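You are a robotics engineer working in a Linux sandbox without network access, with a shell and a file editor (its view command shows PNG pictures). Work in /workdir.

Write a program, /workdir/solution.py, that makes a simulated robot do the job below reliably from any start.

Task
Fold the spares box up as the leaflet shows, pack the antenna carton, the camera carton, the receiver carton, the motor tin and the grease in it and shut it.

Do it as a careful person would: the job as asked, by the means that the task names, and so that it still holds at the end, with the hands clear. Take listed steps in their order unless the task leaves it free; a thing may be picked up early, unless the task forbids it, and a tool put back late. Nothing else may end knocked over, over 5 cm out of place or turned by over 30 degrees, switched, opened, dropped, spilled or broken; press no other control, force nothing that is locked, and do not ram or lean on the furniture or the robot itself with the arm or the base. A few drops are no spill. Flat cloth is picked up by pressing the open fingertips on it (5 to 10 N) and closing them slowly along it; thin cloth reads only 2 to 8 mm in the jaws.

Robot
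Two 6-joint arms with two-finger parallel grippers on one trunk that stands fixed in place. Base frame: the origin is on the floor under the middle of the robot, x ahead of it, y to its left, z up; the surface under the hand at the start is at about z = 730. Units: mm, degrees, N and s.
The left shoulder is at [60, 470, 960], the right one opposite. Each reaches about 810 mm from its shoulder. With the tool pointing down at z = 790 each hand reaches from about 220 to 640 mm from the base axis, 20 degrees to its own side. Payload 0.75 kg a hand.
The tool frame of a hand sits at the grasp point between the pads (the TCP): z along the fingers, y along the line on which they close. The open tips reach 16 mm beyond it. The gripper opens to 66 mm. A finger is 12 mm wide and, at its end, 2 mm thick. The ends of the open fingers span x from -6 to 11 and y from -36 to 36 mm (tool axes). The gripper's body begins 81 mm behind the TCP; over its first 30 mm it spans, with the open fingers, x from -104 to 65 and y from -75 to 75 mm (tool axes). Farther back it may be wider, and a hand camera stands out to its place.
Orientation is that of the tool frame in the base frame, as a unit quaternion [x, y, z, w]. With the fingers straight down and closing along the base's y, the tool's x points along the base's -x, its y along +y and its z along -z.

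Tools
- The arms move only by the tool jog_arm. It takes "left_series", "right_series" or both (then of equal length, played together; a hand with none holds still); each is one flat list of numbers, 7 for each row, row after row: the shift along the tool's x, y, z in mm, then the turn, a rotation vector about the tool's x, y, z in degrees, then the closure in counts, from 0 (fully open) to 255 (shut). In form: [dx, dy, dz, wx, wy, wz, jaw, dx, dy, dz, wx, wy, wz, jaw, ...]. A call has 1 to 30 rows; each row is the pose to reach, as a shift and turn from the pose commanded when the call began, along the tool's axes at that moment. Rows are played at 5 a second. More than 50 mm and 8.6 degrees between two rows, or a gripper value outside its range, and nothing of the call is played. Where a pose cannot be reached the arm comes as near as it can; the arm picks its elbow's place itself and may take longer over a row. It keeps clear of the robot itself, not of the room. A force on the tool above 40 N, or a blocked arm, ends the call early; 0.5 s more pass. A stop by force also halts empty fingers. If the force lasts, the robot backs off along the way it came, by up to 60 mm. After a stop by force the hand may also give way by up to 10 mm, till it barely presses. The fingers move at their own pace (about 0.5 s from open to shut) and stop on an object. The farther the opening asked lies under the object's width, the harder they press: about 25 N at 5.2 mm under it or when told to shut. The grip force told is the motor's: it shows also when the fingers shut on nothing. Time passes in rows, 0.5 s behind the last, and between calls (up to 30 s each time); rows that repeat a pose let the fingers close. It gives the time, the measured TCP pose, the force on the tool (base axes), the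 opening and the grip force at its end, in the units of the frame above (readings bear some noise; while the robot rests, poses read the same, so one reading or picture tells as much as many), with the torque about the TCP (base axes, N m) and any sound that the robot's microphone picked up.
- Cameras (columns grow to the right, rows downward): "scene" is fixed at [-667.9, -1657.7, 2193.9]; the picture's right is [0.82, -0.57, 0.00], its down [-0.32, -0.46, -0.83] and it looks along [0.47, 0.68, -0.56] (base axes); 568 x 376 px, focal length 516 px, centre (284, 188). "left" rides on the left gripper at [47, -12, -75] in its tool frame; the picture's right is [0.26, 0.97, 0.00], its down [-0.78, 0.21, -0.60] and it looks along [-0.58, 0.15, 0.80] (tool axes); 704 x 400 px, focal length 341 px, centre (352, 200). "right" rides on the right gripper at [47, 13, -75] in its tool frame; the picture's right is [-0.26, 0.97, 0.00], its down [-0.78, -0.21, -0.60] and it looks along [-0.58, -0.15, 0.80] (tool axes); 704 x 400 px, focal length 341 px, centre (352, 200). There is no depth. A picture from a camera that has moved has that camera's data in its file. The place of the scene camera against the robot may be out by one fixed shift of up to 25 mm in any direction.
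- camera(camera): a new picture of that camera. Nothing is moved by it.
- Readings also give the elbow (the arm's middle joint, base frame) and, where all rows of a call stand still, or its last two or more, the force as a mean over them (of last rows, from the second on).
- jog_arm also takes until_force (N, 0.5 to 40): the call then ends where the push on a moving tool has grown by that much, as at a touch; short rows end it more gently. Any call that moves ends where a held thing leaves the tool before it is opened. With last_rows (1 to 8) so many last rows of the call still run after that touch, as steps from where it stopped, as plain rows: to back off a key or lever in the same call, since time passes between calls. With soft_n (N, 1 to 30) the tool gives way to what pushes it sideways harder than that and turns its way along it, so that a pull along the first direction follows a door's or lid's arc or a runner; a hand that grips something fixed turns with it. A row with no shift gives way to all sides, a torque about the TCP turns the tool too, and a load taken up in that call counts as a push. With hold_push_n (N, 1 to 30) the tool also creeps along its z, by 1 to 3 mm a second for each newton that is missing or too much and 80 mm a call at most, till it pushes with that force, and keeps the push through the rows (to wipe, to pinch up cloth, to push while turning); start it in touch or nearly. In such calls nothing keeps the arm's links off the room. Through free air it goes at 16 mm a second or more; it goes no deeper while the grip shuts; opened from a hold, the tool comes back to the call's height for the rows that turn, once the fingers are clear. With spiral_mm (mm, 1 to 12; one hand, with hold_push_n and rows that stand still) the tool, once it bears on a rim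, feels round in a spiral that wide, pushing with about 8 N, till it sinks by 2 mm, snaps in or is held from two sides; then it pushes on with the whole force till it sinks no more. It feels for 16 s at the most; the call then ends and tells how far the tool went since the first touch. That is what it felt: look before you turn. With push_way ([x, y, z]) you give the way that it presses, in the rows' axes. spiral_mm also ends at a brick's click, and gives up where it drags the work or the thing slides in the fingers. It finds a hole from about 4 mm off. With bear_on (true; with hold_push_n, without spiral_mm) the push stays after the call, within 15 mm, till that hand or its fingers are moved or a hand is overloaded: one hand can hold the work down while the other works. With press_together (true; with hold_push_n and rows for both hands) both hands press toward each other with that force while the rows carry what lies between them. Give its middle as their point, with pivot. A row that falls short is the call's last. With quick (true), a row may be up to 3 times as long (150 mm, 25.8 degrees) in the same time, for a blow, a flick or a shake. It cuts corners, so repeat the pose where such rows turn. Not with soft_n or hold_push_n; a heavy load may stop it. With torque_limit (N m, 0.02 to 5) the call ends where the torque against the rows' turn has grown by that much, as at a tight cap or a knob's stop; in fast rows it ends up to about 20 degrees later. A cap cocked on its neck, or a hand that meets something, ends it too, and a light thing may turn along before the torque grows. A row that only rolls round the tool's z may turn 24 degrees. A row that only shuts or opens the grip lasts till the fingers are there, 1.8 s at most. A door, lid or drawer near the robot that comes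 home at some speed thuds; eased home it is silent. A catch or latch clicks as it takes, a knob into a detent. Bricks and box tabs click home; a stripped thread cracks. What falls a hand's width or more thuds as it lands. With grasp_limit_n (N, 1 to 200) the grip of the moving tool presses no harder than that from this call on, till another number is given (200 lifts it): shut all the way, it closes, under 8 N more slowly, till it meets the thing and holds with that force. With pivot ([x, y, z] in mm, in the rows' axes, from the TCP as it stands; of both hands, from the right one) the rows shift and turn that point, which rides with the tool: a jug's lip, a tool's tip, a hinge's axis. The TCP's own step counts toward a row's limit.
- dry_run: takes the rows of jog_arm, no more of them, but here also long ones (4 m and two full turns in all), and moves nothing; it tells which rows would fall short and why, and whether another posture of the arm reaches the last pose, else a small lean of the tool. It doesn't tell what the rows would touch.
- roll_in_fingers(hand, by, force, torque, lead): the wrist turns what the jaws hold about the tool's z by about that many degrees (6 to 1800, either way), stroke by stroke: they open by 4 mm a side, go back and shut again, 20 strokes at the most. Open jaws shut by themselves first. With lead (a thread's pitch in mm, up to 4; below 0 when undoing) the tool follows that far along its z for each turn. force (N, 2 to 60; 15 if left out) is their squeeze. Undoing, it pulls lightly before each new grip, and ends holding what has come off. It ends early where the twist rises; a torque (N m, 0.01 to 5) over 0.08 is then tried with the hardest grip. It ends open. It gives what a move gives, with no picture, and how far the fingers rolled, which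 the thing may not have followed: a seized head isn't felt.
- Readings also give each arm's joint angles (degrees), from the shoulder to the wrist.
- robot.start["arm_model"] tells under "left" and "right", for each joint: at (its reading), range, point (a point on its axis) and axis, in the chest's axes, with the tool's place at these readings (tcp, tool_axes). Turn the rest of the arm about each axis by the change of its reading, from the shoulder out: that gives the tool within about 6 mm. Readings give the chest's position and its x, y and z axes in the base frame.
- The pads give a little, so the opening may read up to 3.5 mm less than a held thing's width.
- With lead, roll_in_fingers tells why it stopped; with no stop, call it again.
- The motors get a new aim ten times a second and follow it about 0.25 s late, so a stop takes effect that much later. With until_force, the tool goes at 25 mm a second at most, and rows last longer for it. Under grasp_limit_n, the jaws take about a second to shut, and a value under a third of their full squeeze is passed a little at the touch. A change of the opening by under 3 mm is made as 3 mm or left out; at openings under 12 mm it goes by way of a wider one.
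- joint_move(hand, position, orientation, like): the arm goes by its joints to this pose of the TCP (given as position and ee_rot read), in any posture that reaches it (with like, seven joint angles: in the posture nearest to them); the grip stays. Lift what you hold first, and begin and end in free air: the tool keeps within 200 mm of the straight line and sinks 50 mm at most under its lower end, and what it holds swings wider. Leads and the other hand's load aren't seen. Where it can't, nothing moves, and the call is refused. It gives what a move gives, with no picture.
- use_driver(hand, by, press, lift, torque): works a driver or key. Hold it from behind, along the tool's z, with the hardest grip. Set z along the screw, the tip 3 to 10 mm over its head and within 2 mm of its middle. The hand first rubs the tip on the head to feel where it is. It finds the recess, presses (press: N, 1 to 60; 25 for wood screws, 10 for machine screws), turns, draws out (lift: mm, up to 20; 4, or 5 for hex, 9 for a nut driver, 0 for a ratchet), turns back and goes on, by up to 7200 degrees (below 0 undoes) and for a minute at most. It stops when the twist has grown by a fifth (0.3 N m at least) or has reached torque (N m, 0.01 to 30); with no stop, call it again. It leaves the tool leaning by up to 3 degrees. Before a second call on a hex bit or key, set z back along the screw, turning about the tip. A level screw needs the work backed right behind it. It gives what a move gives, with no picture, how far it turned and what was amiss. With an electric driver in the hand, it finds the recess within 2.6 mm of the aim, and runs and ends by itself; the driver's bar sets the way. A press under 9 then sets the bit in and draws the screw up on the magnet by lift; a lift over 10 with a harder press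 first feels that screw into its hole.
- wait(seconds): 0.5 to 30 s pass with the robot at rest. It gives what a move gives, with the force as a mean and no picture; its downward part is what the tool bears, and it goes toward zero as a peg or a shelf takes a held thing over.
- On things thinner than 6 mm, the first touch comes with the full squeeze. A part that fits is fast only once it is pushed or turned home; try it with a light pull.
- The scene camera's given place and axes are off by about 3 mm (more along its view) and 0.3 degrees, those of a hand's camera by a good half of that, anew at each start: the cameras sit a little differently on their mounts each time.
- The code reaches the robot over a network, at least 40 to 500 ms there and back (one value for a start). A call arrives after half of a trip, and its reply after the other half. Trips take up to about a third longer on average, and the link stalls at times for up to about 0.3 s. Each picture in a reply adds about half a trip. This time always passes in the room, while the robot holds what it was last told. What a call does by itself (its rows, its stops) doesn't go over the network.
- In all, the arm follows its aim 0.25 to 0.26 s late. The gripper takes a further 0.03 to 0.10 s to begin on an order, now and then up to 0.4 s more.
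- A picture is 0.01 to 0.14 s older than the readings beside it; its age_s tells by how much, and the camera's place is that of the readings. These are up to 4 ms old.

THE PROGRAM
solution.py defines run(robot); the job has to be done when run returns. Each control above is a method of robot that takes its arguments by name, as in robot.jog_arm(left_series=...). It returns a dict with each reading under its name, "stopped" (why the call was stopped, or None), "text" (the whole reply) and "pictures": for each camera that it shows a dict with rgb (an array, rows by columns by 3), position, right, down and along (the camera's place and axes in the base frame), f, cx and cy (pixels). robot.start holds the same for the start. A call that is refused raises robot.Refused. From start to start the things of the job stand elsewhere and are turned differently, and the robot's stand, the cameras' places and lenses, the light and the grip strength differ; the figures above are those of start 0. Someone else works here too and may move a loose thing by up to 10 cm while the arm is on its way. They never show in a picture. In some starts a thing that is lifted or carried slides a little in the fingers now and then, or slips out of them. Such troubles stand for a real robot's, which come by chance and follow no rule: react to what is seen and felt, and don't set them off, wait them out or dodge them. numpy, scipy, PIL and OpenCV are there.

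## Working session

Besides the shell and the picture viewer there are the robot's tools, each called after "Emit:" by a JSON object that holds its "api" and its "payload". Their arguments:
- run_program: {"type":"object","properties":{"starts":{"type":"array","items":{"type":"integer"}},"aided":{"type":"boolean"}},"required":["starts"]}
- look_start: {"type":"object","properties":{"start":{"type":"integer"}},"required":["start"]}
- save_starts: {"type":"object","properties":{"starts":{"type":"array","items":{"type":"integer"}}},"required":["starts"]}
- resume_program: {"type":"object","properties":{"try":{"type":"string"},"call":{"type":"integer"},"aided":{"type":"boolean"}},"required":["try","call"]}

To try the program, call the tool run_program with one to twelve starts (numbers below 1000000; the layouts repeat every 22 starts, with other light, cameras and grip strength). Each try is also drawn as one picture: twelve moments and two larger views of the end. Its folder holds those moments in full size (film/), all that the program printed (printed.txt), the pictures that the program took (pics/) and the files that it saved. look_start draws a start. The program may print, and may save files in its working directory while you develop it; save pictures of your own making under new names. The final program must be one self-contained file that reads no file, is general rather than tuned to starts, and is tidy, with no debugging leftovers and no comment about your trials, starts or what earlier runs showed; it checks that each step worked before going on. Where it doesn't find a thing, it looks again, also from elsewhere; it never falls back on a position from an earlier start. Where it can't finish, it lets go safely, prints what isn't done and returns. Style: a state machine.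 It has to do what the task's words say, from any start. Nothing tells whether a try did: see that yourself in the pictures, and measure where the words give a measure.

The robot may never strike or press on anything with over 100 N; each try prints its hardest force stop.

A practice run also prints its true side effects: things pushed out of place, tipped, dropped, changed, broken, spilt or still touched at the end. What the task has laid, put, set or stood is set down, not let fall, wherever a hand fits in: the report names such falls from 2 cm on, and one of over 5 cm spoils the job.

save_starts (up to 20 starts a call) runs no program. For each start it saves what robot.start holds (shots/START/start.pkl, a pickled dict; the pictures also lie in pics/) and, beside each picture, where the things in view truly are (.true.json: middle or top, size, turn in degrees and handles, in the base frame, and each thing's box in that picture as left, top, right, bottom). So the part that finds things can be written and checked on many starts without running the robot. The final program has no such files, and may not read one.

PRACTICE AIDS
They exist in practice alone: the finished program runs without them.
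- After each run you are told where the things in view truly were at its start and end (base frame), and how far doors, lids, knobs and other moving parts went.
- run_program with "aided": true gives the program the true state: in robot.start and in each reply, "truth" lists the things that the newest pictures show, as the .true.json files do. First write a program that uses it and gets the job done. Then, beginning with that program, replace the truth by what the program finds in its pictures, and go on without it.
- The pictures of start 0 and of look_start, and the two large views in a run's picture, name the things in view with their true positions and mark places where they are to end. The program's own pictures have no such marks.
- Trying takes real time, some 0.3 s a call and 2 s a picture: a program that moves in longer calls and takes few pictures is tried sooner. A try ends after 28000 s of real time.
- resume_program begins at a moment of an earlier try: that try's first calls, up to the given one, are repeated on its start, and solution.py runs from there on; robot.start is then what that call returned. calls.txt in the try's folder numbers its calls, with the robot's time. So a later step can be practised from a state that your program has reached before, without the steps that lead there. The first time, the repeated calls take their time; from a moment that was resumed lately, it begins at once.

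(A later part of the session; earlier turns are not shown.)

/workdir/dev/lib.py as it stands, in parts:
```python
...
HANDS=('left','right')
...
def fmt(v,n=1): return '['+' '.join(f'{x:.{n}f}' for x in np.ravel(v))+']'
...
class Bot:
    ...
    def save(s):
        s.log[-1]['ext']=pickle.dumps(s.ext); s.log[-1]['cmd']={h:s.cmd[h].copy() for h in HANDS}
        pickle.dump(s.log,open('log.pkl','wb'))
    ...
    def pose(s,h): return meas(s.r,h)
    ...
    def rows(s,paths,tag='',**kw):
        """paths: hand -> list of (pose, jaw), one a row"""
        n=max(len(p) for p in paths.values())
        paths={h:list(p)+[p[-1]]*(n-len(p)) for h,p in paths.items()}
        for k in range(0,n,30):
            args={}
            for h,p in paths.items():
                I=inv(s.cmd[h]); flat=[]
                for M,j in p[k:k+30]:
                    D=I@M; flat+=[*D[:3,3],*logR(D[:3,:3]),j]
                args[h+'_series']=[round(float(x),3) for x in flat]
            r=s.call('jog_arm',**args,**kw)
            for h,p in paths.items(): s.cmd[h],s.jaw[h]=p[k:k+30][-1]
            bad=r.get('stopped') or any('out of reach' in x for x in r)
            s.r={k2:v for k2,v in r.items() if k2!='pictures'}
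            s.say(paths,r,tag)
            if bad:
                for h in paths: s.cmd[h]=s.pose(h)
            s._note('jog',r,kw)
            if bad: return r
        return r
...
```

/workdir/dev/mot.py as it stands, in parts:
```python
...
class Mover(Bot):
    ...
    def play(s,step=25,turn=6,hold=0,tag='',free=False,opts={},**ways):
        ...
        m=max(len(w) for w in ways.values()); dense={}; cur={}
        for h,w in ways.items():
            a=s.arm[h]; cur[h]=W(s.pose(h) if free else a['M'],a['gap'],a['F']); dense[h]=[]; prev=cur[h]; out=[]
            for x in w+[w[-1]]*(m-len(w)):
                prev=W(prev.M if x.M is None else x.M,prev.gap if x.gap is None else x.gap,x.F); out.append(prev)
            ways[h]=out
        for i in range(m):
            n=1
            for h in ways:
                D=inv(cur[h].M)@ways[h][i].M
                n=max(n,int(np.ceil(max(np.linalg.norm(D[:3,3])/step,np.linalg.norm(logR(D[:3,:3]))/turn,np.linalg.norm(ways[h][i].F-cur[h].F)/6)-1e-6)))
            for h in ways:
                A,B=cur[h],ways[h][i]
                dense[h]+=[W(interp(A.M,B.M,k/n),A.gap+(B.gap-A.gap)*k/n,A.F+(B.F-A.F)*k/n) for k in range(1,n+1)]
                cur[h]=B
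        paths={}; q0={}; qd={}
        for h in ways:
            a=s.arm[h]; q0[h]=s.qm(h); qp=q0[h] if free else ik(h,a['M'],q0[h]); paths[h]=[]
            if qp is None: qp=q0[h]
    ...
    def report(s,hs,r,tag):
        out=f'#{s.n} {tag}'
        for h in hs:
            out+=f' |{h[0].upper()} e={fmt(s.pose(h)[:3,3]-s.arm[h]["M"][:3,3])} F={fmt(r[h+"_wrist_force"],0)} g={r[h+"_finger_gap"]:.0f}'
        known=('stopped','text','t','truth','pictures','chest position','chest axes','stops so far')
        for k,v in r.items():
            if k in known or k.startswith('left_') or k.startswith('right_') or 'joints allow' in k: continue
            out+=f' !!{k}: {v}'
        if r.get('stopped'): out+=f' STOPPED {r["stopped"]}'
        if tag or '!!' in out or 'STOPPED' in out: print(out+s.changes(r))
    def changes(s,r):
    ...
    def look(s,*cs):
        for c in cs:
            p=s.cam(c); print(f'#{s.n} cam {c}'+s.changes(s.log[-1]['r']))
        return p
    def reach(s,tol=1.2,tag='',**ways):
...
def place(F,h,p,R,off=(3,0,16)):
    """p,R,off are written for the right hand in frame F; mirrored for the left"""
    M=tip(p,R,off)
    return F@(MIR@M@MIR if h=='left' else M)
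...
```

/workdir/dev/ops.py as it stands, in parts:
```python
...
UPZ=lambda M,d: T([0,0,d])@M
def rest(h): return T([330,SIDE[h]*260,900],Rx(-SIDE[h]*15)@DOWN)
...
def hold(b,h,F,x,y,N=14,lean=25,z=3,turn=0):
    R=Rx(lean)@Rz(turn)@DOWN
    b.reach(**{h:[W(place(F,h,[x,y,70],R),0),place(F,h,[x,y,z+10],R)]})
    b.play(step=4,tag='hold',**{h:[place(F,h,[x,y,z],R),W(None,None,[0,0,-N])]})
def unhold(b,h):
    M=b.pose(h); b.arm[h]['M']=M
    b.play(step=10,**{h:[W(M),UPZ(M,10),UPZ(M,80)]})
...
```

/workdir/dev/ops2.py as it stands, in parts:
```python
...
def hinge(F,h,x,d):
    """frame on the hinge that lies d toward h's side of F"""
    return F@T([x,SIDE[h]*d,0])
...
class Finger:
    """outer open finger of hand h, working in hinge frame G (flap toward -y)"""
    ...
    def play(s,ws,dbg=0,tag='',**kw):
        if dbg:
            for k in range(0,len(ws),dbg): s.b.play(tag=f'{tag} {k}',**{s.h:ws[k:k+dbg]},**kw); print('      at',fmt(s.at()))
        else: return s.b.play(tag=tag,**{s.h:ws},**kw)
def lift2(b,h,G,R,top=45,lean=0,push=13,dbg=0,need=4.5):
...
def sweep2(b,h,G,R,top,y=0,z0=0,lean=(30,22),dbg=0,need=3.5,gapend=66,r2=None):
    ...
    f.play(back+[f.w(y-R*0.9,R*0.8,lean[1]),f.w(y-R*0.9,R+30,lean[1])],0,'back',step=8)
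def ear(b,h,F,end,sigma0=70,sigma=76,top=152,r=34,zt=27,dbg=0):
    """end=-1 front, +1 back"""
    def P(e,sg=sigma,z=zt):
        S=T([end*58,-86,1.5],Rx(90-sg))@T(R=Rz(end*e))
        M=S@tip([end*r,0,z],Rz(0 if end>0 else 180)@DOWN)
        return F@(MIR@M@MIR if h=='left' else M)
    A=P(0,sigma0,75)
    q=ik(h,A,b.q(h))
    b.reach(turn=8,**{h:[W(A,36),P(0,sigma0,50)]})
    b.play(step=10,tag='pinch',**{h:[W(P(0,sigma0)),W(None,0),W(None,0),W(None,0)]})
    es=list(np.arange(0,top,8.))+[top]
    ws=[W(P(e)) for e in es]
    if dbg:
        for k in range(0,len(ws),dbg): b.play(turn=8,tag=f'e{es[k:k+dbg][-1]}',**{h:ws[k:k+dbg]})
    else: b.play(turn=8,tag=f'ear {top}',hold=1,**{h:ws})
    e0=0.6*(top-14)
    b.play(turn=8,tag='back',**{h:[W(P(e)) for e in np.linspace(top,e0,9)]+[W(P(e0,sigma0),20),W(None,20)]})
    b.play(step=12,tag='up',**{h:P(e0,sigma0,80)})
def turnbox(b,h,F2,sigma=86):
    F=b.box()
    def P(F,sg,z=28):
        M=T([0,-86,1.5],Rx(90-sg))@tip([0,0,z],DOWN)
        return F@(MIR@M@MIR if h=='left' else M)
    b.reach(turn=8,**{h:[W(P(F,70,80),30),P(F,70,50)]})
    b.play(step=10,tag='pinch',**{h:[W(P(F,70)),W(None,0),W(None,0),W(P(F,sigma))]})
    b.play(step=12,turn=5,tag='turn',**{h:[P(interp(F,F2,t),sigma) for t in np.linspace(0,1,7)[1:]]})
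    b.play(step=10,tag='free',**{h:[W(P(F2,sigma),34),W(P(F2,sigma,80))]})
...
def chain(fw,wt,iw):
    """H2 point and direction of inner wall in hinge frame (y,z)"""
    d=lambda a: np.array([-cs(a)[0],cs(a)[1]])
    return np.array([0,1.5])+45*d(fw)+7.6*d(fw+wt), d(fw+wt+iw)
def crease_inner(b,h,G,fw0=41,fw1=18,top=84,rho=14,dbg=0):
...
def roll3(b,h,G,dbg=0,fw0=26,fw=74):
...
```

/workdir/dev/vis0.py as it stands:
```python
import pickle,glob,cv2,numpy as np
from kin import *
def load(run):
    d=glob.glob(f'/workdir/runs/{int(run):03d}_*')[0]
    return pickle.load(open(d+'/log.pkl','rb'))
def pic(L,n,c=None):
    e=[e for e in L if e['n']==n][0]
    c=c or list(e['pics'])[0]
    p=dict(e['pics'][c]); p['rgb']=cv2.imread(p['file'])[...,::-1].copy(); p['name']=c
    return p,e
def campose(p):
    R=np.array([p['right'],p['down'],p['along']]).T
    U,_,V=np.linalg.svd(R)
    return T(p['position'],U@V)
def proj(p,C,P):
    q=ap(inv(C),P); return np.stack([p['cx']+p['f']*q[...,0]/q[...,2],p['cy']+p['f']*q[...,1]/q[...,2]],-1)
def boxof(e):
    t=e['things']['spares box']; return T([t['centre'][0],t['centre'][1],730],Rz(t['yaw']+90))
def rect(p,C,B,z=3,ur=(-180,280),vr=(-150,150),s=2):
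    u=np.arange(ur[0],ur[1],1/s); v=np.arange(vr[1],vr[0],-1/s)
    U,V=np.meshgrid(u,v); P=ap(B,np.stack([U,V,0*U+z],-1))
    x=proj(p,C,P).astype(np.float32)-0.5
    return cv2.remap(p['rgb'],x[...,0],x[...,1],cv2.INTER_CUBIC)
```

```bash
cd /workdir; python3 - <<'EOF'
s=open('dev/ops2.py').read()
s=s.replace("def ear(b,h,F,end,sigma0=70,sigma=76,top=152,r=34,zt=27,dbg=0):","def ear(b,h,F,end,sigma0=87,sigma=84,top=156,r=34,zt=27,dbg=0,e1=-39):")
s=s.replace("A=P(0,sigma0,75)","A=P(e1,sigma0,75)").replace("[W(A,36),P(0,sigma0,50)]","[W(A,36),P(e1,sigma0,50)]").replace("[W(P(0,sigma0)),W(None,0)","[W(P(e1,sigma0)),W(None,0)").replace("es=list(np.arange(0,top,8.))+[top]","es=list(np.arange(e1,top,8.))+[top]")
open('dev/ops2.py','w').write(s)
EOF
cat > solution.py <<'EOF'
import sys; sys.path.insert(0,'/workdir/dev')
from ops2 import *
def run(robot):
    b=Mover(robot,('024_start6',78))
    try:
        ear(b,'right',b.box(),1,top=156)
        b.play(turn=8,right=T([300,-200,880],Rz(150)@DOWN))
        ear(b,'right',b.box(),-1,top=156,dbg=6)
        b.look('right')
    finally: b.save()
EOF
```

```text
(no output)
```

Emit:
{"api": "resume_program", "payload": {"try": "024_start6", "call": 78, "aided": true}}

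```text
start 6: the program ran to its end; ended at 174 s after 19 calls; force stops 0; side effects: spares box is still touched; picture: runs/025_start6/film.png
truly, at the start (base frame, mm): spares box middle [322.0, 60.0, 731.0], turned -90.0 degrees; antenna carton middle [547.0, -234.0, 740.0], turned 53.0 degrees; spares box inside top [324.0, 60.0, 733.0], turned -90.0 degrees; camera carton middle [442.0, 286.0, 740.0], turned 54.0 degrees; receiver carton middle [334.0, 242.0, 739.0], turned 167.0 degrees; motor tin middle [316.0, -153.0, 741.0], turned -92.0 degrees; grease middle [427.0, -118.0, 740.0], turned 28.0 degrees; spares box right side middle [321.0, -49.0, 731.0], turned to 0.0 degrees (shut 90.0, open 0.0); spares box right back ear middle [405.0, -50.0, 731.0], turned to 0.0 degrees (shut 90.0, open 0.0); spares box right front ear middle [235.0, -49.0, 731.0], turned to -0.0 degrees (shut 90.0, open 0.0); spares box left side middle [323.0, 169.0, 731.0], turned to 0.0 degrees (shut 90.0, open 0.0); spares box left back ear middle [406.0, 168.0, 731.0], turned to 0.0 degrees (shut 90.0, open 0.0); spares box right lid wing middle [487.0, -40.0, 731.0], turned to 0.0 degrees (shut 90.0, open 0.0); spares box left front ear middle [236.0, 169.0, 731.0], turned to -0.0 degrees (shut 90.0, open 0.0); spares box back wall middle [406.0, 59.0, 731.0], turned to -0.0 degrees (shut 90.0, open 0.0); spares box left lid wing middle [489.0, 157.0, 731.0], turned to 0.0 degrees (shut 90.0, open 0.0)
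truly, at the end (base frame, mm): spares box middle [334.0, 2.0, 731.0], turned -89.0 degrees; antenna carton middle [547.0, -234.0, 740.0], turned 53.0 degrees; spares box inside top [336.0, 2.0, 733.0], turned -89.0 degrees; camera carton middle [487.0, 301.0, 740.0], turned 53.0 degrees; receiver carton middle [495.0, 382.0, 739.0], turned 166.0 degrees; motor tin middle [440.0, -332.0, 741.0], turned -92.0 degrees; grease middle [509.0, -333.0, 740.0], turned 27.0 degrees; spares box left side middle [332.0, 111.0, 732.0], turned to 0.3 degrees (shut 90.0, open 0.0); spares box right front ear middle [274.0, -60.0, 757.0], turned to 82.3 degrees (shut 90.0, open 0.0); spares box back wall middle [419.0, 4.0, 731.0], turned to 0.1 degrees (shut 90.0, open 0.0); spares box front wall middle [250.0, 1.0, 732.0], turned to 0.0 degrees (shut 90.0, open 0.0); spares box right side middle [336.0, -87.0, 754.0], turned to 84.0 degrees (shut 90.0, open 0.0); spares box left back ear middle [416.0, 113.0, 732.0], turned to 0.1 degrees (shut 90.0, open 0.0); spares box left front ear middle [245.0, 109.0, 732.0], turned to 0.0 degrees (shut 90.0, open 0.0); spares box wall top middle [224.0, 0.0, 732.0], turned to -0.0 degrees (shut 90.0, open 0.0); spares box right back ear middle [398.0, -60.0, 756.0], turned to 80.8 degrees (shut 90.0, open 0.0)
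truly, parts that move: spares box right side turns from 90 (shut) to 0 (open) degrees: 0 at the start, 0 to 161.4 on the way, 84 at the end; spares box right back ear turns from 90 (shut) to 0 (open) degrees: 0 at the start, -78.8 to 153.1 on the way, 80.8 at the end; spares box right front ear turns from 90 (shut) to 0 (open) degrees: -0 at the start, -78.9 to 154.8 on the way, 82.3 at the end; spares box left side turns from 90 (shut) to 0 (open) degrees: 0 at the start, 0 to 0.3 on the way, 0.3 at the end; spares box left back ear turns from 90 (shut) to 0 (open) degrees: 0 at the start, 0 to 0.1 on the way, 0.1 at the end; spares box right lid wing turns from 90 (shut) to 0 (open) degrees: 0 at the start, 0 to 0.1 on the way, 0.1 at the end; spares box left front ear turns from 90 (shut) to 0 (open) degrees: -0 at the start, -0 to -0 on the way, 0 at the end; spares box back wall turns from 90 (shut) to 0 (open) degrees: -0 at the start, -0 to 0.2 on the way, 0.1 at the end
#82 pinch |R e=[-1.1 -1.0 -1.2] F=[-5 -4 4] g=2 RBE=-41
#83 ear 156 |R e=[-0.3 0.9 -0.8] F=[5 6 -6] g=2 RBE=153 RS=83
#84 back |R e=[0.5 0.1 1.6] F=[-7 -8 1] g=20 box=[334 3 731]@1 RBE=81 RS=84
#85 up |R e=[-0.3 -1.0 -2.4] F=[2 1 -4] g=20
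#89 pinch |R e=[-0.5 0.1 -1.4] F=[1 0 6] g=2 box=[334 2 731]@1 RFE=-35
#90 e1.0 |R e=[0.8 0.7 0.1] F=[-3 -5 -0] g=2 RFE=4
#91 e49.0 |R e=[1.5 -0.2 0.1] F=[-3 -5 0] g=2 RFE=51
#92 e97.0 |R e=[1.6 -1.1 -0.5] F=[-1 -4 -0] g=2 RFE=100
#93 e145.0 |R e=[0.7 -1.6 -0.5] F=[5 5 1] g=2 RFE=147
#94 e156 |R e=[-0.5 0.1 -0.0] F=[5 5 -2] g=2 RFE=155
#95 back |R e=[-0.6 0.6 0.5] F=[-3 -7 2] g=20 RFE=82
#96 up |R e=[0.4 0.3 -0.4] F=[-0 0 -5] g=20
#97 cam right
```

```bash
cd /workdir
python3 - <<'EOF'
s=open('dev/ops2.py').read()
s=s.replace("P(F,70,80),30),P(F,70,50)","P(F,85,80),30),P(F,85,50)").replace("[W(P(F,70)),W(None,0)","[W(P(F,85)),W(None,0)")
open('dev/ops2.py','w').write(s)
EOF
cat > solution.py <<'EOF'
import sys; sys.path.insert(0,'/workdir/dev')
from ops2 import *
def away(b,h):
    b.play(**{h:UPZ(b.pose(h),30)}); b.play(turn=8,**{h:rest(h)})
def run(robot):
    b=Mover(robot,('025_start6',96))
    try:
        away(b,'right'); unhold(b,'left'); away(b,'left')
        hold(b,'right',b.box(),0,-35,N=14,lean=25)
        h='left'; G=hinge(b.box(),h,0,86)
        y,z0=lift2(b,h,G,45.5,lean=10,push=14)
        sweep2(b,h,G,45.5,174,y,z0,gapend=14,need=4)
        ear(b,h,b.box(),1)
        b.play(turn=8,left=T([300,200,880],Rz(-150)@DOWN))
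        ear(b,h,b.box(),-1)
        away(b,h); unhold(b,'right'); away(b,'right')
        for h in ('left','right'):
            o=OTHER[h]
            hold(b,o,b.box(),170,-18,N=18,lean=34)
            G=hinge(b.box(),h,174,80.5)
            y,z0=lift2(b,h,G,36.5,lean=10,push=17)
            sweep2(b,h,G,36.5,172,y,z0,gapend=14)
            away(b,h); unhold(b,o); away(b,o)
        turnbox(b,'left',T([335,-30,730],Rz(90)))
        away(b,'left')
        F=b.box()@T(R=Rz(-90))
        hold(b,'left',F,0,-30,N=18,lean=34)
        h='right'; G=hinge(b.box()@T(R=Rz(-90)),h,0,61.5)
        y,z0=lift2(b,h,G,95.5,top=40,lean=10,push=9,need=3)
        sweep2(b,h,G,95.5,88,y,z0,r2=74,need=2.5)
        crease_inner(b,h,G,top=90)
        roll3(b,h,G,dbg=1,fw=82)
    finally: b.save()
EOF
```

```text
(no output)
```

Emit:
{"api": "resume_program", "payload": {"try": "025_start6", "call": 96, "aided": true}}

```text
start 6: the program crashed; ended at 333 s after 71 calls; force stops 2, the hardest at 40 N; side effects: none; picture: runs/026_start6/film.png
truly, at the start (base frame, mm): spares box middle [322.0, 60.0, 731.0], turned -90.0 degrees; antenna carton middle [547.0, -234.0, 740.0], turned 53.0 degrees; spares box inside top [324.0, 60.0, 733.0], turned -90.0 degrees; camera carton middle [442.0, 286.0, 740.0], turned 54.0 degrees; receiver carton middle [334.0, 242.0, 739.0], turned 167.0 degrees; motor tin middle [316.0, -153.0, 741.0], turned -92.0 degrees; grease middle [427.0, -118.0, 740.0], turned 28.0 degrees; spares box right side middle [321.0, -49.0, 731.0], turned to 0.0 degrees (shut 90.0, open 0.0); spares box right back ear middle [405.0, -50.0, 731.0], turned to 0.0 degrees (shut 90.0, open 0.0); spares box right front ear middle [235.0, -49.0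, 731.0], turned to -0.0 degrees (shut 90.0, open 0.0); spares box left side middle [323.0, 169.0, 731.0], turned to 0.0 degrees (shut 90.0, open 0.0); spares box left back ear middle [406.0, 168.0, 731.0], turned to 0.0 degrees (shut 90.0, open 0.0); spares box right lid wing middle [487.0, -40.0, 731.0], turned to 0.0 degrees (shut 90.0, open 0.0); spares box left front ear middle [236.0, 169.0, 731.0], turned to -0.0 degrees (shut 90.0, open 0.0); spares box back wall middle [406.0, 59.0, 731.0], turned to -0.0 degrees (shut 90.0, open 0.0); spares box left lid wing middle [489.0, 157.0, 731.0], turned to 0.0 degrees (shut 90.0, open 0.0)
truly, at the end (base frame, mm): spares box middle [344.0, 1.0, 732.0], turned -89.0 degrees; antenna carton middle [547.0, -234.0, 740.0], turned 53.0 degrees; spares box inside top [346.0, 1.0, 733.0], turned -89.0 degrees; camera carton middle [487.0, 301.0, 740.0], turned 53.0 degrees; receiver carton middle [495.0, 382.0, 739.0], turned 166.0 degrees; grease middle [509.0, -333.0, 740.0], turned 27.0 degrees; spares box lid middle [507.0, 3.0, 732.0], turned to 0.2 degrees (shut 90.0, open 0.0); spares box left lid wing middle [509.0, 85.0, 748.0], turned to 91.6 degrees (shut 90.0, open 0.0); spares box lid flap middle [582.0, 4.0, 732.0], turned to 0.4 degrees (shut 90.0, open 0.0); spares box right lid wing middle [511.0, -95.0, 732.0], turned to 0.3 degrees (shut 90.0, open 0.0); spares box right back ear middle [407.0, -62.0, 757.0], turned to 80.6 degrees (shut 90.0, open 0.0); spares box back wall middle [429.0, 2.0, 732.0], turned to -0.2 degrees (shut 90.0, open 0.0); spares box left back ear middle [407.0, 66.0, 757.0], turned to 77.5 degrees (shut 90.0, open 0.0); spares box right side middle [345.0, -88.0, 754.0],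 turned to 83.9 degrees (shut 90.0, open 0.0); spares box left side middle [343.0, 90.0, 754.0], turned to 83.7 degrees (shut 90.0, open 0.0); box leaflet middle [707.0, 66.0, 863.0], turned -87.0 degrees
truly, parts that move: spares box right side turns from 90 (shut) to 0 (open) degrees: 0 at the start, 0 to 86.9 on the way, 83.9 at the end; spares box right back ear turns from 90 (shut) to 0 (open) degrees: 0 at the start, -40.8 to 153.1 on the way, 80.6 at the end; spares box right front ear turns from 90 (shut) to 0 (open) degrees: -0 at the start, -39.1 to 154.8 on the way, 82.1 at the end; spares box left side turns from 90 (shut) to 0 (open) degrees: 0 at the start, 0 to 157.2 on the way, 83.7 at the end; spares box left back ear turns from 90 (shut) to 0 (open) degrees: 0 at the start, -70 to 148 on the way, 77.5 at the end; spares box right lid wing turns from 90 (shut) to 0 (open) degrees: 0 at the start, 0 to 0.3 on the way, 0.3 at the end; spares box left front ear turns from 90 (shut) to 0 (open) degrees: -0 at the start, -70.1 to 148.1 on the way, 77.6 at the end; spares box back wall turns from 90 (shut) to 0 (open) degrees: -0 at the start, -0.4 to 0.8 on the way, -0.2 at the end
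ox=[336 0 732]@1 tilt=1 LBE=-38 LS=85
#123 ear 156 |L e=[2.4 -0.5 3.7] F=[7 -7 -1] g=2 box=[324 7 732]@-7 tilt=1 LBE=148 LS=87
#124 back |L e=[0.8 -1.7 5.2] F=[-6 9 1] g=20 box=[324 7 732]@-8 LBE=78 LS=83
#125 up |L e=[-1.0 -0.2 0.9] F=[1 0 -5] g=20
#130 pinch |L e=[1.4 -1.7 3.4] F=[-0 2 5] g=2 box=[324 6 732]@-7 LFE=-40 LS=85
#131 ear 156 |L e=[-0.6 -4.2 4.7] F=[3 -6 -2] g=2 box=[340 6 732]@-1 LFE=148
#132 back |L e=[0.3 -2.8 5.3] F=[-4 7 1] g=20 box=[339 6 732]@0 LFE=78
#133 up |L e=[0.1 -2.4 4.0] F=[-1 -1 -5] g=20
#142 hold |R e=[1.9 1.1 -0.5] F=[-5 -4 19] g=0
   table z 0.3 edge at [-0.8 1.8 0.0]
#148 lift |L e=[0.5 0.5 -2.1] F=[13 2 -0] g=66 box=[342 -1 732]@0 LW=39
   r=35.6 a=42
#149 let go |L e=[0.2 -0.6 -1.5] F=[12 -7 -4] g=66 LW=15
#152 sweep 172 |L e=[-0.6 -0.9 0.2] F=[-3 4 10] g=14 LW=172
#153 back |L e=[-0.4 1.6 -2.9] F=[5 -3 -6] g=66 LW=92
#162 hold |L e=[2.1 -1.0 1.0] F=[1 2 28] g=0 box=[343 0 732]@0 LS=84
#167  |R e=[0.0 0.0 0.0] F=[5 4 -1] g=66 !!stopped in row 6 (left hand): the force on the tool passed its limit at 40 N (the readings are from after the stop) (hand on the other arm); the commanded pose is now the measured one STOPPED stopped in row 6 (left hand): the force on the tool passed its limit at 40 N (the readings are from after the stop) (hand on the other arm); the commanded pose is now the measured one box=[344 1 732]@1
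   table z 11.1 edge at [-25.1 43.6 27.2]
Traceback (most recent call last):
  File "solution.py", line 21, in run
    y,z0=lift2(b,h,G,36.5,lean=10,push=17)
         ~~~~~^^^^^^^^^^^^^^^^^^^^^^^^^^^^
  File "/workdir/dev/ops2.py", line 29, in lift2
    f.play([A(a) for a in [0,2,5]+list(np.arange(10,top,5.))+[top]],dbg,'lift',step=5)
    ~~~~~~^^^^^^^^^^^^^^^^^^^^^^^^^^^^^^^^^^^^^^^^^^^^^^^^^^^^^^^^^^^^^^^^^^^^^^^^^^^^
  File "/workdir/dev/ops2.py", line 17, in play
    else: return s.b.play(tag=tag,**{s.h:ws},**kw)
                 ~~~~~~~~^^^^^^^^^^^^^^^^^^^^^^^^^
  File "/workdir/dev/mot.py", line 41, in play
    if margin(q)<0.5: raise RuntimeError(f'{h} unreachable {fmt(x.M[:3,3])} {q}')
                      ^^^^^^^^^^^^^^^^^^^^^^^^^^^^^^^^^^^^^^^^^^^^^^^^^^^^^^^^^^^
RuntimeError: right unreachable [520.0 -43.6 762.6] [40.41362621 74.6004641  19.78873503  7.73567282 79.18639737 39.38720408]
```

```bash
cd /workdir; head -22 runs/026_start6/printed.txt | cut -c1-260
```

```text
#105 hold |R e=[1.0 1.0 -0.6] F=[1 -1 19] g=0 box=[335 1 731]@1
   table z -0.2 edge at [0.1 -0.5 -0.4]
#111 lift |L e=[2.4 -1.8 2.8] F=[6 2 2] g=66 box=[336 0 731]@1 LS=49
   r=46.2 a=49
#112 let go |L e=[0.0 -0.7 -0.3] F=[6 -5 -4] g=66 LS=21
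#117 sweep 174 |L e=[0.0 0.0 0.0] F=[2 -2 1] g=14 !!stopped in row 5 (left hand): the force on the tool passed its limit at 40 N (the readings are from after the stop); the commanded pose is now the measured one STOPPED stopped in row 5 (left hand): the force 
#118 back |L e=[0.8 -1.4 9.2] F=[-0 -0 -5] g=66 LS=83 LBE=-35 LFE=-35
#122 pinch |L e=[-0.3 -0.3 2.5] F=[-1 3 7] g=2 box=[336 0 732]@1 tilt=1 LBE=-38 LS=85
#123 ear 156 |L e=[2.4 -0.5 3.7] F=[7 -7 -1] g=2 box=[324 7 732]@-7 tilt=1 LBE=148 LS=87
#124 back |L e=[0.8 -1.7 5.2] F=[-6 9 1] g=20 box=[324 7 732]@-8 LBE=78 LS=83
#125 up |L e=[-1.0 -0.2 0.9] F=[1 0 -5] g=20
#130 pinch |L e=[1.4 -1.7 3.4] F=[-0 2 5] g=2 box=[324 6 732]@-7 LFE=-40 LS=85
#131 ear 156 |L e=[-0.6 -4.2 4.7] F=[3 -6 -2] g=2 box=[340 6 732]@-1 LFE=148
#132 back |L e=[0.3 -2.8 5.3] F=[-4 7 1] g=20 box=[339 6 732]@0 LFE=78
#133 up |L e=[0.1 -2.4 4.0] F=[-1 -1 -5] g=20
#142 hold |R e=[1.9 1.1 -0.5] F=[-5 -4 19] g=0
   table z 0.3 edge at [-0.8 1.8 0.0]
#148 lift |L e=[0.5 0.5 -2.1] F=[13 2 -0] g=66 box=[342 -1 732]@0 LW=39
   r=35.6 a=42
#149 let go |L e=[0.2 -0.6 -1.5] F=[12 -7 -4] g=66 LW=15
#152 sweep 172 |L e=[-0.6 -0.9 0.2] F=[-3 4 10] g=14 LW=172
#153 back |L e=[-0.4 1.6 -2.9] F=[5 -3 -6] g=66 LW=92
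```

```bash
cd /workdir; python3 - <<'EOF'
import sys; sys.path.insert(0,'dev')
from vis0 import *
from lib import fmt
for run,ns in ((18,range(155,172,1)),(26,range(160,169))):
  for e in load(run):
    if e['n'] in ns:
        r=e['r']; print(run,e['n'],fmt(r['left_wrist_force'],0),fmt(r['left_position']),fmt(e['cmd']['left'][:3,3]),'R',fmt(r['right_wrist_force'],0),fmt(r['right_position']))
EOF
```

```text
18 155 [-4 4 29] [512.5 35.2 747.5] [499.7 46.8 711.1] R [2 3 -2] [327.7 -262.3 900.6]
18 156 [-5 5 30] [512.6 35.2 747.3] [499.7 46.8 711.1] R [-10 -7 3] [513.2 -91.0 750.7]
18 157 [-5 6 31] [512.7 35.2 747.3] [499.7 46.8 711.1] R [-3 -2 -3] [521.4 -85.3 760.8]
18 158 [-5 5 30] [512.7 35.2 747.3] [499.7 46.8 711.1] R [13 9 -4] [515.6 -90.7 752.1]
18 159 [-5 4 30] [512.7 35.2 747.3] [499.7 46.8 711.1] R [-11 -8 2] [520.2 -86.3 752.5]
18 160 [-5 5 32] [512.9 35.6 747.2] [499.7 46.8 711.1] R [-7 -24 4] [517.2 -80.1 751.3]
18 161 [-6 7 33] [513.3 36.3 747.3] [499.7 46.8 711.1] R [1 -18 -1] [517.3 -79.5 751.6]
18 162 [-6 8 33] [513.6 36.8 747.3] [499.7 46.8 711.1] R [10 -11 -6] [517.3 -79.4 752.1]
18 163 [-6 8 32] [513.6 36.8 747.3] [499.7 46.8 711.1] R [18 -4 -6] [517.5 -79.4 753.2]
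18 164 [-5 8 32] [513.4 37.1 747.3] [499.7 46.8 711.1] R [18 -6 -4] [517.5 -79.6 757.6]
18 165 [-6 7 33] [513.5 37.2 747.3] [499.7 46.8 711.1] R [16 -8 -4] [517.5 -79.1 762.6]
18 166 [-6 7 32] [513.6 37.4 747.3] [499.7 46.8 711.1] R [18 -6 -3] [517.7 -79.3 763.5]
18 167 [-6 7 32] [513.5 37.4 747.4] [499.7 46.8 711.1] R [16 -5 -4] [517.4 -79.3 765.4]
18 168 [-4 6 31] [513.6 37.4 747.4] [499.7 46.8 711.1] R [16 -6 -1] [517.7 -78.7 769.9]
18 169 [-4 6 30] [513.6 37.4 747.4] [499.7 46.8 711.1] R [14 -4 0] [517.4 -76.4 776.2]
18 170 [-5 5 31] [513.6 37.3 747.4] [499.7 46.8 711.1] R [12 -4 3] [517.6 -71.5 784.2]
18 171 [-5 5 31] [513.6 37.3 747.4] [499.7 46.8 711.1] R [14 1 3] [517.2 -67.2 789.1]
26 160 [-10 7 4] [517.0 26.1 758.8] [517.2 23.5 755.0] R [4 3 -2] [327.8 -262.0 903.5]
26 161 [2 -2 1] [515.7 27.2 755.4] [513.0 27.4 748.4] R [4 2 -2] [327.8 -262.0 903.5]
26 162 [1 2 28] [518.1 25.9 747.3] [501.3 40.9 699.2] R [4 2 -2] [327.6 -262.1 903.5]
26 163 [0 2 28] [518.2 25.9 747.2] [501.3 40.9 699.2] R [-8 -7 2] [518.9 -96.1 761.1]
26 164 [1 1 29] [518.2 25.9 747.2] [501.3 40.9 699.2] R [-2 -3 0] [523.6 -93.0 766.7]
26 165 [1 2 30] [518.2 25.9 747.2] [501.3 40.9 699.2] R [-7 -5 2] [524.1 -92.7 768.7]
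26 166 [-1 2 28] [518.2 25.9 747.2] [501.3 40.9 699.2] R [-6 -5 3] [525.4 -91.5 763.2]
26 167 [-1 0 0] [518.7 25.1 750.4] [501.3 40.9 699.2] R [5 4 -1] [493.2 -44.5 779.9]
```

```bash
cd /workdir
cat >> dev/ops2.py <<'EOF'
def away(b,h):
    b.play(**{h:UPZ(b.pose(h),30)}); b.play(turn=8,**{h:rest(h)})
EOF
cat > solution.py <<'EOF'
import sys; sys.path.insert(0,'/workdir/dev')
from ops2 import *
def run(robot):
    b=Mover(robot,('026_start6',153))
    try:
        away(b,'left'); unhold(b,'right'); away(b,'right')
        turnbox(b,'right',T([312,0,730])); away(b,'right')
        for h in ('right',):
            o=OTHER[h]
            hold(b,o,b.box(),170,-18,N=17,lean=34)
            G=hinge(b.box(),h,174,80.5)
            y,z0=lift2(b,h,G,36.5,lean=10,push=16)
            sweep2(b,h,G,36.5,172,y,z0,gapend=14)
            away(b,h); unhold(b,o); away(b,o)
        turnbox(b,'left',T([335,-30,730],Rz(90)))
        away(b,'left')
        F=b.box()@T(R=Rz(-90))
        hold(b,'left',F,0,-30,N=17,lean=34)
        h='right'; G=hinge(b.box()@T(R=Rz(-90)),h,0,61.5)
        y,z0=lift2(b,h,G,95.5,top=40,lean=10,push=9,need=3)
        sweep2(b,h,G,95.5,88,y,z0,r2=74,need=2.5)
        crease_inner(b,h,G,top=90)
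        roll3(b,h,G,dbg=1,fw=82)
    finally: b.save()
EOF
```

```text
(no output)
```

Emit:
{"api": "resume_program", "payload": {"try": "026_start6", "call": 153, "aided": true}}

```text
start 6: the program ran to its end; ended at 473 s after 83 calls; force stops 1, the hardest at 40 N; side effects: spares box is still touched; picture: runs/027_start6/film.png
truly, at the start (base frame, mm): spares box middle [322.0, 60.0, 731.0], turned -90.0 degrees; antenna carton middle [547.0, -234.0, 740.0], turned 53.0 degrees; spares box inside top [324.0, 60.0, 733.0], turned -90.0 degrees; camera carton middle [442.0, 286.0, 740.0], turned 54.0 degrees; receiver carton middle [334.0, 242.0, 739.0], turned 167.0 degrees; motor tin middle [316.0, -153.0, 741.0], turned -92.0 degrees; grease middle [427.0, -118.0, 740.0], turned 28.0 degrees; spares box right side middle [321.0, -49.0, 731.0], turned to 0.0 degrees (shut 90.0, open 0.0); spares box right back ear middle [405.0, -50.0, 731.0], turned to 0.0 degrees (shut 90.0, open 0.0); spares box right front ear middle [235.0, -49.0, 731.0], turned to -0.0 degrees (shut 90.0, open 0.0); spares box left side middle [323.0, 169.0, 731.0], turned to 0.0 degrees (shut 90.0, open 0.0); spares box left back ear middle [406.0, 168.0, 731.0], turned to 0.0 degrees (shut 90.0, open 0.0); spares box right lid wing middle [487.0, -40.0, 731.0], turned to 0.0 degrees (shut 90.0, open 0.0); spares box left front ear middle [236.0, 169.0, 731.0], turned to -0.0 degrees (shut 90.0, open 0.0); spares box back wall middle [406.0, 59.0, 731.0], turned to -0.0 degrees (shut 90.0, open 0.0); spares box left lid wing middle [489.0, 157.0, 731.0], turned to 0.0 degrees (shut 90.0, open 0.0)
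truly, at the end (base frame, mm): spares box middle [341.0, -32.0, 731.0], turned 0.0 degrees; antenna carton middle [547.0, -234.0, 740.0], turned 53.0 degrees; spares box inside top [341.0, -31.0, 733.0], turned 0.0 degrees; camera carton middle [487.0, 301.0, 740.0], turned 53.0 degrees; receiver carton middle [495.0, 382.0, 739.0], turned 166.0 degrees; motor tin middle [440.0, -332.0, 741.0], turned -92.0 degrees; grease middle [509.0, -333.0, 740.0], turned 27.0 degrees; spares box back wall middle [341.0, 52.0, 731.0], turned to 0.2 degrees (shut 90.0, open 0.0); spares box right back ear middle [405.0, 30.0, 756.0], turned to 80.4 degrees (shut 90.0, open 0.0); spares box left back ear middle [277.0, 32.0, 756.0], turned to 77.3 degrees (shut 90.0, open 0.0); spares box right front ear middle [400.0, -95.0, 756.0], turned to 81.9 degrees (shut 90.0, open 0.0); spares box right side middle [429.0, -33.0, 754.0], turned to 85.2 degrees (shut 90.0, open 0.0); spares box left side middle [252.0, -32.0, 754.0], turned to 83.8 degrees (shut 90.0, open 0.0); spares box front wall middle [340.0, -117.0, 732.0], turned to 0.5 degrees (shut 90.0, open 0.0); spares box left front ear middle [279.0, -96.0, 757.0], turned to 77.4 degrees (shut 90.0, open 0.0); spares box wall top middle [340.0, -142.0, 732.0], turned to -0.0 degrees (shut 90.0, open 0.0)
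truly, parts that move: spares box right side turns from 90 (shut) to 0 (open) degrees: 0 at the start, 0 to 85.3 on the way, 85.2 at the end; spares box right back ear turns from 90 (shut) to 0 (open) degrees: 0 at the start, 0 to 80.8 on the way, 80.4 at the end; spares box right front ear turns from 90 (shut) to 0 (open) degrees: -0 at the start, -0 to 82.3 on the way, 81.9 at the end; spares box left side turns from 90 (shut) to 0 (open) degrees: 0 at the start, 0 to 157.2 on the way, 83.8 at the end; spares box left back ear turns from 90 (shut) to 0 (open) degrees: 0 at the start, -70 to 148 on the way, 77.3 at the end; spares box right lid wing turns from 90 (shut) to 0 (open) degrees: 0 at the start, 0 to 0.3 on the way, 0.3 at the end; spares box left front ear turns from 90 (shut) to 0 (open) degrees: -0 at the start, -70.1 to 148.1 on the way, 77.4 at the end; spares box back wall turns from 90 (shut) to 0 (open) degrees: -0 at the start, -0.4 to 0.8 on the way, 0.2 at the end
#162 pinch |R e=[3.8 2.4 10.2] F=[-5 -6 2] g=2 box=[348 4 732]@-3
#163 turn |R e=[5.0 1.9 9.1] F=[5 7 -2] g=2 box=[319 3 732]@-3 RS=85
#164 free |R e=[3.9 0.7 9.6] F=[1 3 -3] g=34
#170 hold |L e=[2.6 -0.3 1.2] F=[0 -0 26] g=0 LS=84
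   table z 6.3 edge at [-27.5 38.0 15.2]
#176 lift |R e=[-20.4 21.9 -1.6] F=[13 10 -6] g=66 box=[328 8 732]@-2
   r=24.3 a=80
#177 let go |R e=[-0.3 1.7 5.7] F=[10 6 -5] g=66 box=[330 9 732]@-2
#181 sweep 172 |R e=[1.9 2.7 6.7] F=[-13 -12 6] g=14 box=[331 10 732]@-2
#182 back |R e=[2.0 -0.5 6.1] F=[2 2 -4] g=66 box=[332 10 732]@-2
#191 pinch |L e=[2.2 -1.5 3.5] F=[-4 5 1] g=2 box=[333 7 732]@-1 LS=86
#192 turn |L e=[2.6 0.7 3.3] F=[-3 10 2] g=2 box=[340 -32 733]@90 tilt=1 LS=84
#193 free |L e=[0.8 1.1 -1.0] F=[0 -0 -5] g=34 box=[340 -32 732]@90
#199 hold |L e=[1.6 -0.9 -0.1] F=[-4 5 25] g=0 box=[340 -32 731]@90
   table z 3.4 edge at [-6.0 18.1 10.9]
#205 lift |R e=[-6.9 12.6 10.9] F=[1 1 -5] g=66
   r=93.3 a=50
#206 let go |R e=[-0.5 2.0 7.5] F=[7 6 -3] g=66
#211 sweep 88 |R e=[4.5 -0.8 11.2] F=[-7 -13 5] g=65
#212 back |R e=[2.3 -1.0 7.9] F=[0 3 -5] g=66
#216 pinch |R e=[6.3 5.2 6.9] F=[-4 -2 4] g=0
#217 crease |R e=[16.3 2.4 18.7] F=[-8 -19 15] g=0
#218 back |R e=[6.7 2.7 9.0] F=[4 5 -3] g=20 box=[341 -32 731]@90
#222 upright 0 |R e=[1.4 8.0 12.3] F=[-4 -5 1] g=54
      at [1.7 -31.2 70.6]
#223 roll 0 |R e=[1.9 4.7 8.7] F=[-4 -5 2] g=54
      at [2.0 -31.0 63.0]
#224 roll 1 |R e=[1.0 3.2 5.3] F=[-4 -4 2] g=54
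      at [1.0 -29.8 54.9]
#225 roll 2 |R e=[1.9 1.7 2.6] F=[-3 -3 3] g=54
      at [1.8 -29.4 47.1]
#226 roll 3 |R e=[0.6 -1.2 0.6] F=[-5 -5 1] g=54
      at [0.4 -29.9 41.1]
#227 roll 4 |R e=[-0.4 -2.1 -0.3] F=[-4 -6 2] g=52
      at [-0.6 -27.7 36.1]
#228 roll 5 |R e=[0.2 -4.0 -1.7] F=[-4 -5 3] g=52
      at [-0.0 -28.9 30.2]
#229 roll 6 |R e=[2.1 -4.7 -1.5] F=[-4 -6 2] g=46
      at [1.9 -24.8 26.9]
#230 roll 7 |R e=[3.4 -4.8 -1.6] F=[-5 -6 2] g=42
      at [3.1 -21.5 23.4]
#231 roll 8 |R e=[4.4 -5.4 -0.3] F=[-5 -6 2] g=38
      at [4.1 -19.6 21.1]
#232 roll 9 |R e=[5.3 -3.5 2.5] F=[-4 -5 2] g=30
      at [5.2 -11.2 21.9]
#233 roll 10 |R e=[4.8 -1.0 5.6] F=[-4 -6 2] g=22
      at [4.8 -2.9 23.2]
#234 roll 11 |R e=[7.6 -1.0 8.9] F=[-6 -10 4] g=14
      at [7.8 2.5 24.6]
#235 squeeze |R e=[5.9 1.4 8.1] F=[5 6 -5] g=0
#236 open |R e=[6.4 1.3 8.3] F=[1 0 -4] g=18
```

```bash
cd /workdir
python3 - <<'EOF'
s=open('dev/lib.py').read()
s=s.replace("for h in paths: s.cmd[h]=s.pose(h)","for h in (HANDS if r.get('stopped') else paths): s.cmd[h]=s.pose(h)")
open('dev/lib.py','w').write(s)
s=open('dev/mot.py').read()
s=s.replace("""        for h in ways:
            a=s.arm[h]
            if bad: a.update""","""        for h in (HANDS if r.get('stopped') else ways):
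            a=s.arm[h]
            if bad: a.update""")
s=s.replace("if r.get('stopped'): out+=f' STOPPED {r[\"stopped\"]}'\n        if tag","if r.get('stopped'): out=out.split(' !!')[0]+f' STOPPED {r[\"stopped\"][:70]}'\n        if tag")
open('dev/mot.py','w').write(s)
EOF
sed -i "s/turnbox(b,'right',T(\[312,0,730\])); away(b,'right')/b.home('right',rest('right')); b.arm['right']['res']*=0; turnbox(b,'right',T([312,0,730])); away(b,'right')/" solution.py
```

```text
(no output)
```

Emit:
{"api": "resume_program", "payload": {"try": "026_start6", "call": 153, "aided": true}}

```text
start 6: the program ran to its end; ended at 470 s after 80 calls; force stops 0; side effects: spares box is still touched; picture: runs/028_start6/film.png
truly, at the start (base frame, mm): spares box middle [322.0, 60.0, 731.0], turned -90.0 degrees; antenna carton middle [547.0, -234.0, 740.0], turned 53.0 degrees; spares box inside top [324.0, 60.0, 733.0], turned -90.0 degrees; camera carton middle [442.0, 286.0, 740.0], turned 54.0 degrees; receiver carton middle [334.0, 242.0, 739.0], turned 167.0 degrees; motor tin middle [316.0, -153.0, 741.0], turned -92.0 degrees; grease middle [427.0, -118.0, 740.0], turned 28.0 degrees; spares box right side middle [321.0, -49.0, 731.0], turned to 0.0 degrees (shut 90.0, open 0.0); spares box right back ear middle [405.0, -50.0, 731.0], turned to 0.0 degrees (shut 90.0, open 0.0); spares box right front ear middle [235.0, -49.0, 731.0], turned to -0.0 degrees (shut 90.0, open 0.0); spares box left side middle [323.0, 169.0, 731.0], turned to 0.0 degrees (shut 90.0, open 0.0); spares box left back ear middle [406.0, 168.0, 731.0], turned to 0.0 degrees (shut 90.0, open 0.0); spares box right lid wing middle [487.0, -40.0, 731.0], turned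 to 0.0 degrees (shut 90.0, open 0.0); spares box left front ear middle [236.0, 169.0, 731.0], turned to -0.0 degrees (shut 90.0, open 0.0); spares box back wall middle [406.0, 59.0, 731.0], turned to -0.0 degrees (shut 90.0, open 0.0); spares box left lid wing middle [489.0, 157.0, 731.0], turned to 0.0 degrees (shut 90.0, open 0.0)
truly, at the end (base frame, mm): spares box middle [341.0, -31.0, 731.0], turned -1.0 degrees; antenna carton middle [547.0, -234.0, 740.0], turned 53.0 degrees; spares box inside top [341.0, -30.0, 733.0], turned -1.0 degrees; camera carton middle [487.0, 301.0, 740.0], turned 53.0 degrees; receiver carton middle [495.0, 382.0, 739.0], turned 166.0 degrees; motor tin middle [440.0, -332.0, 741.0], turned -92.0 degrees; grease middle [509.0, -333.0, 740.0], turned 27.0 degrees; spares box inner wall middle [340.0, -104.0, 784.0], turned to 80.0 degrees (shut 90.0, open 0.0); spares box back wall middle [342.0, 53.0, 731.0], turned to 0.2 degrees (shut 90.0, open 0.0); spares box wall top middle [340.0, -122.0, 770.0], turned to 18.1 degrees (shut 90.0, open 0.0); spares box front wall middle [340.0, -107.0, 749.0], turned to 51.9 degrees (shut 90.0, open 0.0); spares box right back ear middle [404.0, 30.0, 755.0], turned to 80.5 degrees (shut 90.0, open 0.0); spares box left back ear middle [278.0, 33.0, 756.0], turned to 77.4 degrees (shut 90.0, open 0.0); spares box right side middle [428.0, -32.0, 754.0], turned to 87.7 degrees (shut 90.0, open 0.0); spares box left side middle [252.0, -30.0, 754.0], turned to 83.6 degrees (shut 90.0, open 0.0); spares box lid middle [343.0, 132.0, 732.0], turned to -0.2 degrees (shut 90.0, open 0.0)
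truly, parts that move: spares box right side turns from 90 (shut) to 0 (open) degrees: 0 at the start, 0 to 89.9 on the way, 87.7 at the end; spares box right back ear turns from 90 (shut) to 0 (open) degrees: 0 at the start, 0 to 80.6 on the way, 80.5 at the end; spares box right front ear turns from 90 (shut) to 0 (open) degrees: -0 at the start, -0 to 90 on the way, 85.5 at the end; spares box left side turns from 90 (shut) to 0 (open) degrees: 0 at the start, 0 to 89.9 on the way, 83.6 at the end; spares box left back ear turns from 90 (shut) to 0 (open) degrees: 0 at the start, 0 to 77.5 on the way, 77.4 at the end; spares box right lid wing turns from 90 (shut) to 0 (open) degrees: 0 at the start, 0 to 5.4 on the way, 5.3 at the end; spares box left front ear turns from 90 (shut) to 0 (open) degrees: -0 at the start, -0 to 90 on the way, 82.4 at the end; spares box back wall turns from 90 (shut) to 0 (open) degrees: -0 at the start, -0.4 to 0.2 on the way, 0.2 at the end
21.4 a=104
#177 let go |R e=[-0.6 -0.5 -4.3] F=[10 6 -5] g=66
#181 sweep 172 |R e=[-6.2 3.3 -3.4] F=[-10 -8 8] g=14 RW=5
#182 back |R e=[-1.7 -0.7 -4.3] F=[0 1 -6] g=64
#191 pinch |L e=[0.4 -0.4 2.3] F=[-5 6 1] g=2 box=[321 2 732]@-4 LS=86
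#192 turn |L e=[1.1 1.2 2.2] F=[-3 10 2] g=2 box=[339 -31 732]@89 tilt=1 LS=84
#193 free |L e=[1.0 1.4 -1.9] F=[0 -0 -4] g=34 box=[339 -31 732]@90
#199 hold |L e=[0.3 -0.8 -0.3] F=[-1 4 24] g=0 box=[339 -31 731]@90
   table z -0.1 edge at [-0.1 1.5 0.0]
#205 lift |R e=[-2.3 5.3 1.2] F=[-0 -4 -4] g=65 box=[339 -31 731]@89 IW=11 WT=12 FW=33
   r=92.0 a=43
#206 let go |R e=[-0.6 0.5 1.0] F=[5 5 -4] g=64 IW=0 WT=-0 FW=11
#211 sweep 88 |R e=[1.7 -1.2 0.5] F=[-3 -7 0] g=65 IW=6 WT=7 FW=84 RFE=89 RS=84 LS=78 LFE=88
#212 back |R e=[-0.3 -2.0 0.1] F=[1 1 -5] g=64 IW=1 FW=41 RFE=82 LFE=78 WT=1
#214 pinch |R e=[1.5 -0.7 -1.1] F=[-3 -6 3] g=2 IW=-0 WT=-0
#215 crease |R e=[2.9 1.5 1.5] F=[-0 -4 4] g=2 IW=85 WT=11 FW=19
#216 back |R e=[-2.2 -1.7 -0.9] F=[6 5 -4] g=20 box=[339 -32 731]@89 IW=42 WT=1 FW=30
#219 upright 0 |R e=[-1.1 2.8 1.8] F=[-4 -7 1] g=54 IW=54 WT=4 FW=81 RFE=88 LFE=87 RS=82 LS=76
      at [-1.1 -36.7 60.6]
#220 roll 0 |R e=[-0.9 2.6 0.3] F=[-4 -5 4] g=54 IW=66 WT=6
      at [-0.9 -33.3 54.9]
#221 roll 1 |R e=[-1.0 1.4 -2.6] F=[-4 -6 3] g=54 WT=8 IW=79 FW=78
      at [-1.2 -31.9 47.4]
#222 roll 2 |R e=[-1.1 1.8 -1.5] F=[-3 -3 10] g=55 IW=84 FW=80 LFE=88
      at [-1.2 -29.7 43.2]
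#223 roll 3 |R e=[-0.8 0.7 -3.3] F=[-2 -2 6] g=52 WT=11 IW=96 LS=81
      at [-1.1 -26.9 37.5]
#224 roll 4 |R e=[-0.9 -0.4 -4.2] F=[-2 -3 7] g=52 IW=105 FW=82 LS=84 RS=84
      at [-1.1 -26.4 32.2]
#225 roll 5 |R e=[-0.9 -0.3 -4.1] F=[-2 -2 7] g=50 IW=114 FW=84 LS=86 RS=86
      at [-1.2 -24.6 28.0]
#226 roll 6 |R e=[-0.9 -3.2 -6.6] F=[-2 -3 6] g=46 FW=88 IW=128 RFE=89 LFE=89 LS=88 RS=88
      at [-1.0 -23.3 21.9]
#227 roll 7 |R e=[-1.4 -3.6 -6.9] F=[-4 -3 6] g=43 FW=90 IW=136
      at [-1.6 -20.5 18.1]
#228 roll 8 |R e=[-1.8 -1.9 -4.7] F=[-1 0 6] g=38 IW=137
      at [-2.0 -16.1 16.9]
#229 roll 9 |R e=[-1.9 -0.3 -3.2] F=[-3 -3 5] g=31 box=[338 -32 731]@89 WT=12
      at [-2.0 -8.3 16.3]
#230 roll 10 |R e=[-1.5 -0.2 0.2] F=[-8 -11 10] g=23 WT=14
      at [-1.7 -2.5 17.8]
#231 roll 11 |R e=[2.2 -2.7 2.8] F=[-11 -17 13] g=16 box=[341 -31 731]@89 IW=132 WT=29 LS=90 RS=90
      at [1.9 -0.4 18.6]
#232 squeeze |R e=[1.7 1.3 1.7] F=[6 8 -4] g=12 IW=129 WT=41
#233 open |R e=[0.1 -1.0 -2.3] F=[0 0 -4] g=18 IW=80 WT=18 FW=52 RFE=86 LFE=82 RS=88 LS=84
```

```bash
cd /workdir; cat >> dev/ops2.py <<'EOF'
def roll4(b,h,G,K,dbg=0,sub=2):
    """K rows: fw,wt,iw,rho,lean,fy,fz,gap"""
    f=Finger(b,h,G); K=np.array(K,float)
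    def B(y,z,lean,gap,fy=0,fz=0):
        return W(place(G,h,[0,y,z],Rx(lean)@DOWN,(3,gap/2+1,16)),gap,vec(G,h,[0,fy,fz]))
    def P(fw,wt,iw,rho,lean,fy,fz,gap):
        p,d=chain(fw,wt,iw); n=np.array([d[1],-d[0]]); p=p+rho*d-2.5*n
        return B(*p,lean,gap,fy,fz)
    b.reach(**{h:[B(-85,110,15,54),B(-85,46,15,54)]})
    f.play([P(*(K[0]+(K[1]-K[0])*t)) for t in np.linspace(0,1,6)],dbg and 6,'upright',step=8)
    ws=[P(*(K[i]+(K[i+1]-K[i])*t/sub)) for i in range(1,len(K)-1) for t in range(1,sub+1)]
    f.play(ws,dbg,'roll',step=8)
    f.play([B(5.5,17,2,0)]*4,0,'squeeze')
    f.play([B(12,17,2,18),B(12,17,2,18),B(12,70,2,18)],0,'open',step=12)
EOF
cat > solution.py <<'EOF'
import sys; sys.path.insert(0,'/workdir/dev')
from ops2 import *
def run(robot):
    b=Mover(robot,('028_start6',212))
    try:
        h='right'; G=hinge(b.box()@T(R=Rz(-90)),h,0,61.5)
        crease_inner(b,h,G,top=72)
        roll4(b,h,G,[[30,0,32,28,15,0,0,54],[86,5,45,28,15,3,0,54],[90,12,66,28,15,4,-7,54],[92,35,66,29,12,4,-9,52],[92,60,68,30,10,3,-9,46],[91,80,72,30,6,0,-7,34],[90,88,82,30,3,0,-2,14]],dbg=1)
    finally: b.save()
EOF
```

```text
(no output)
```

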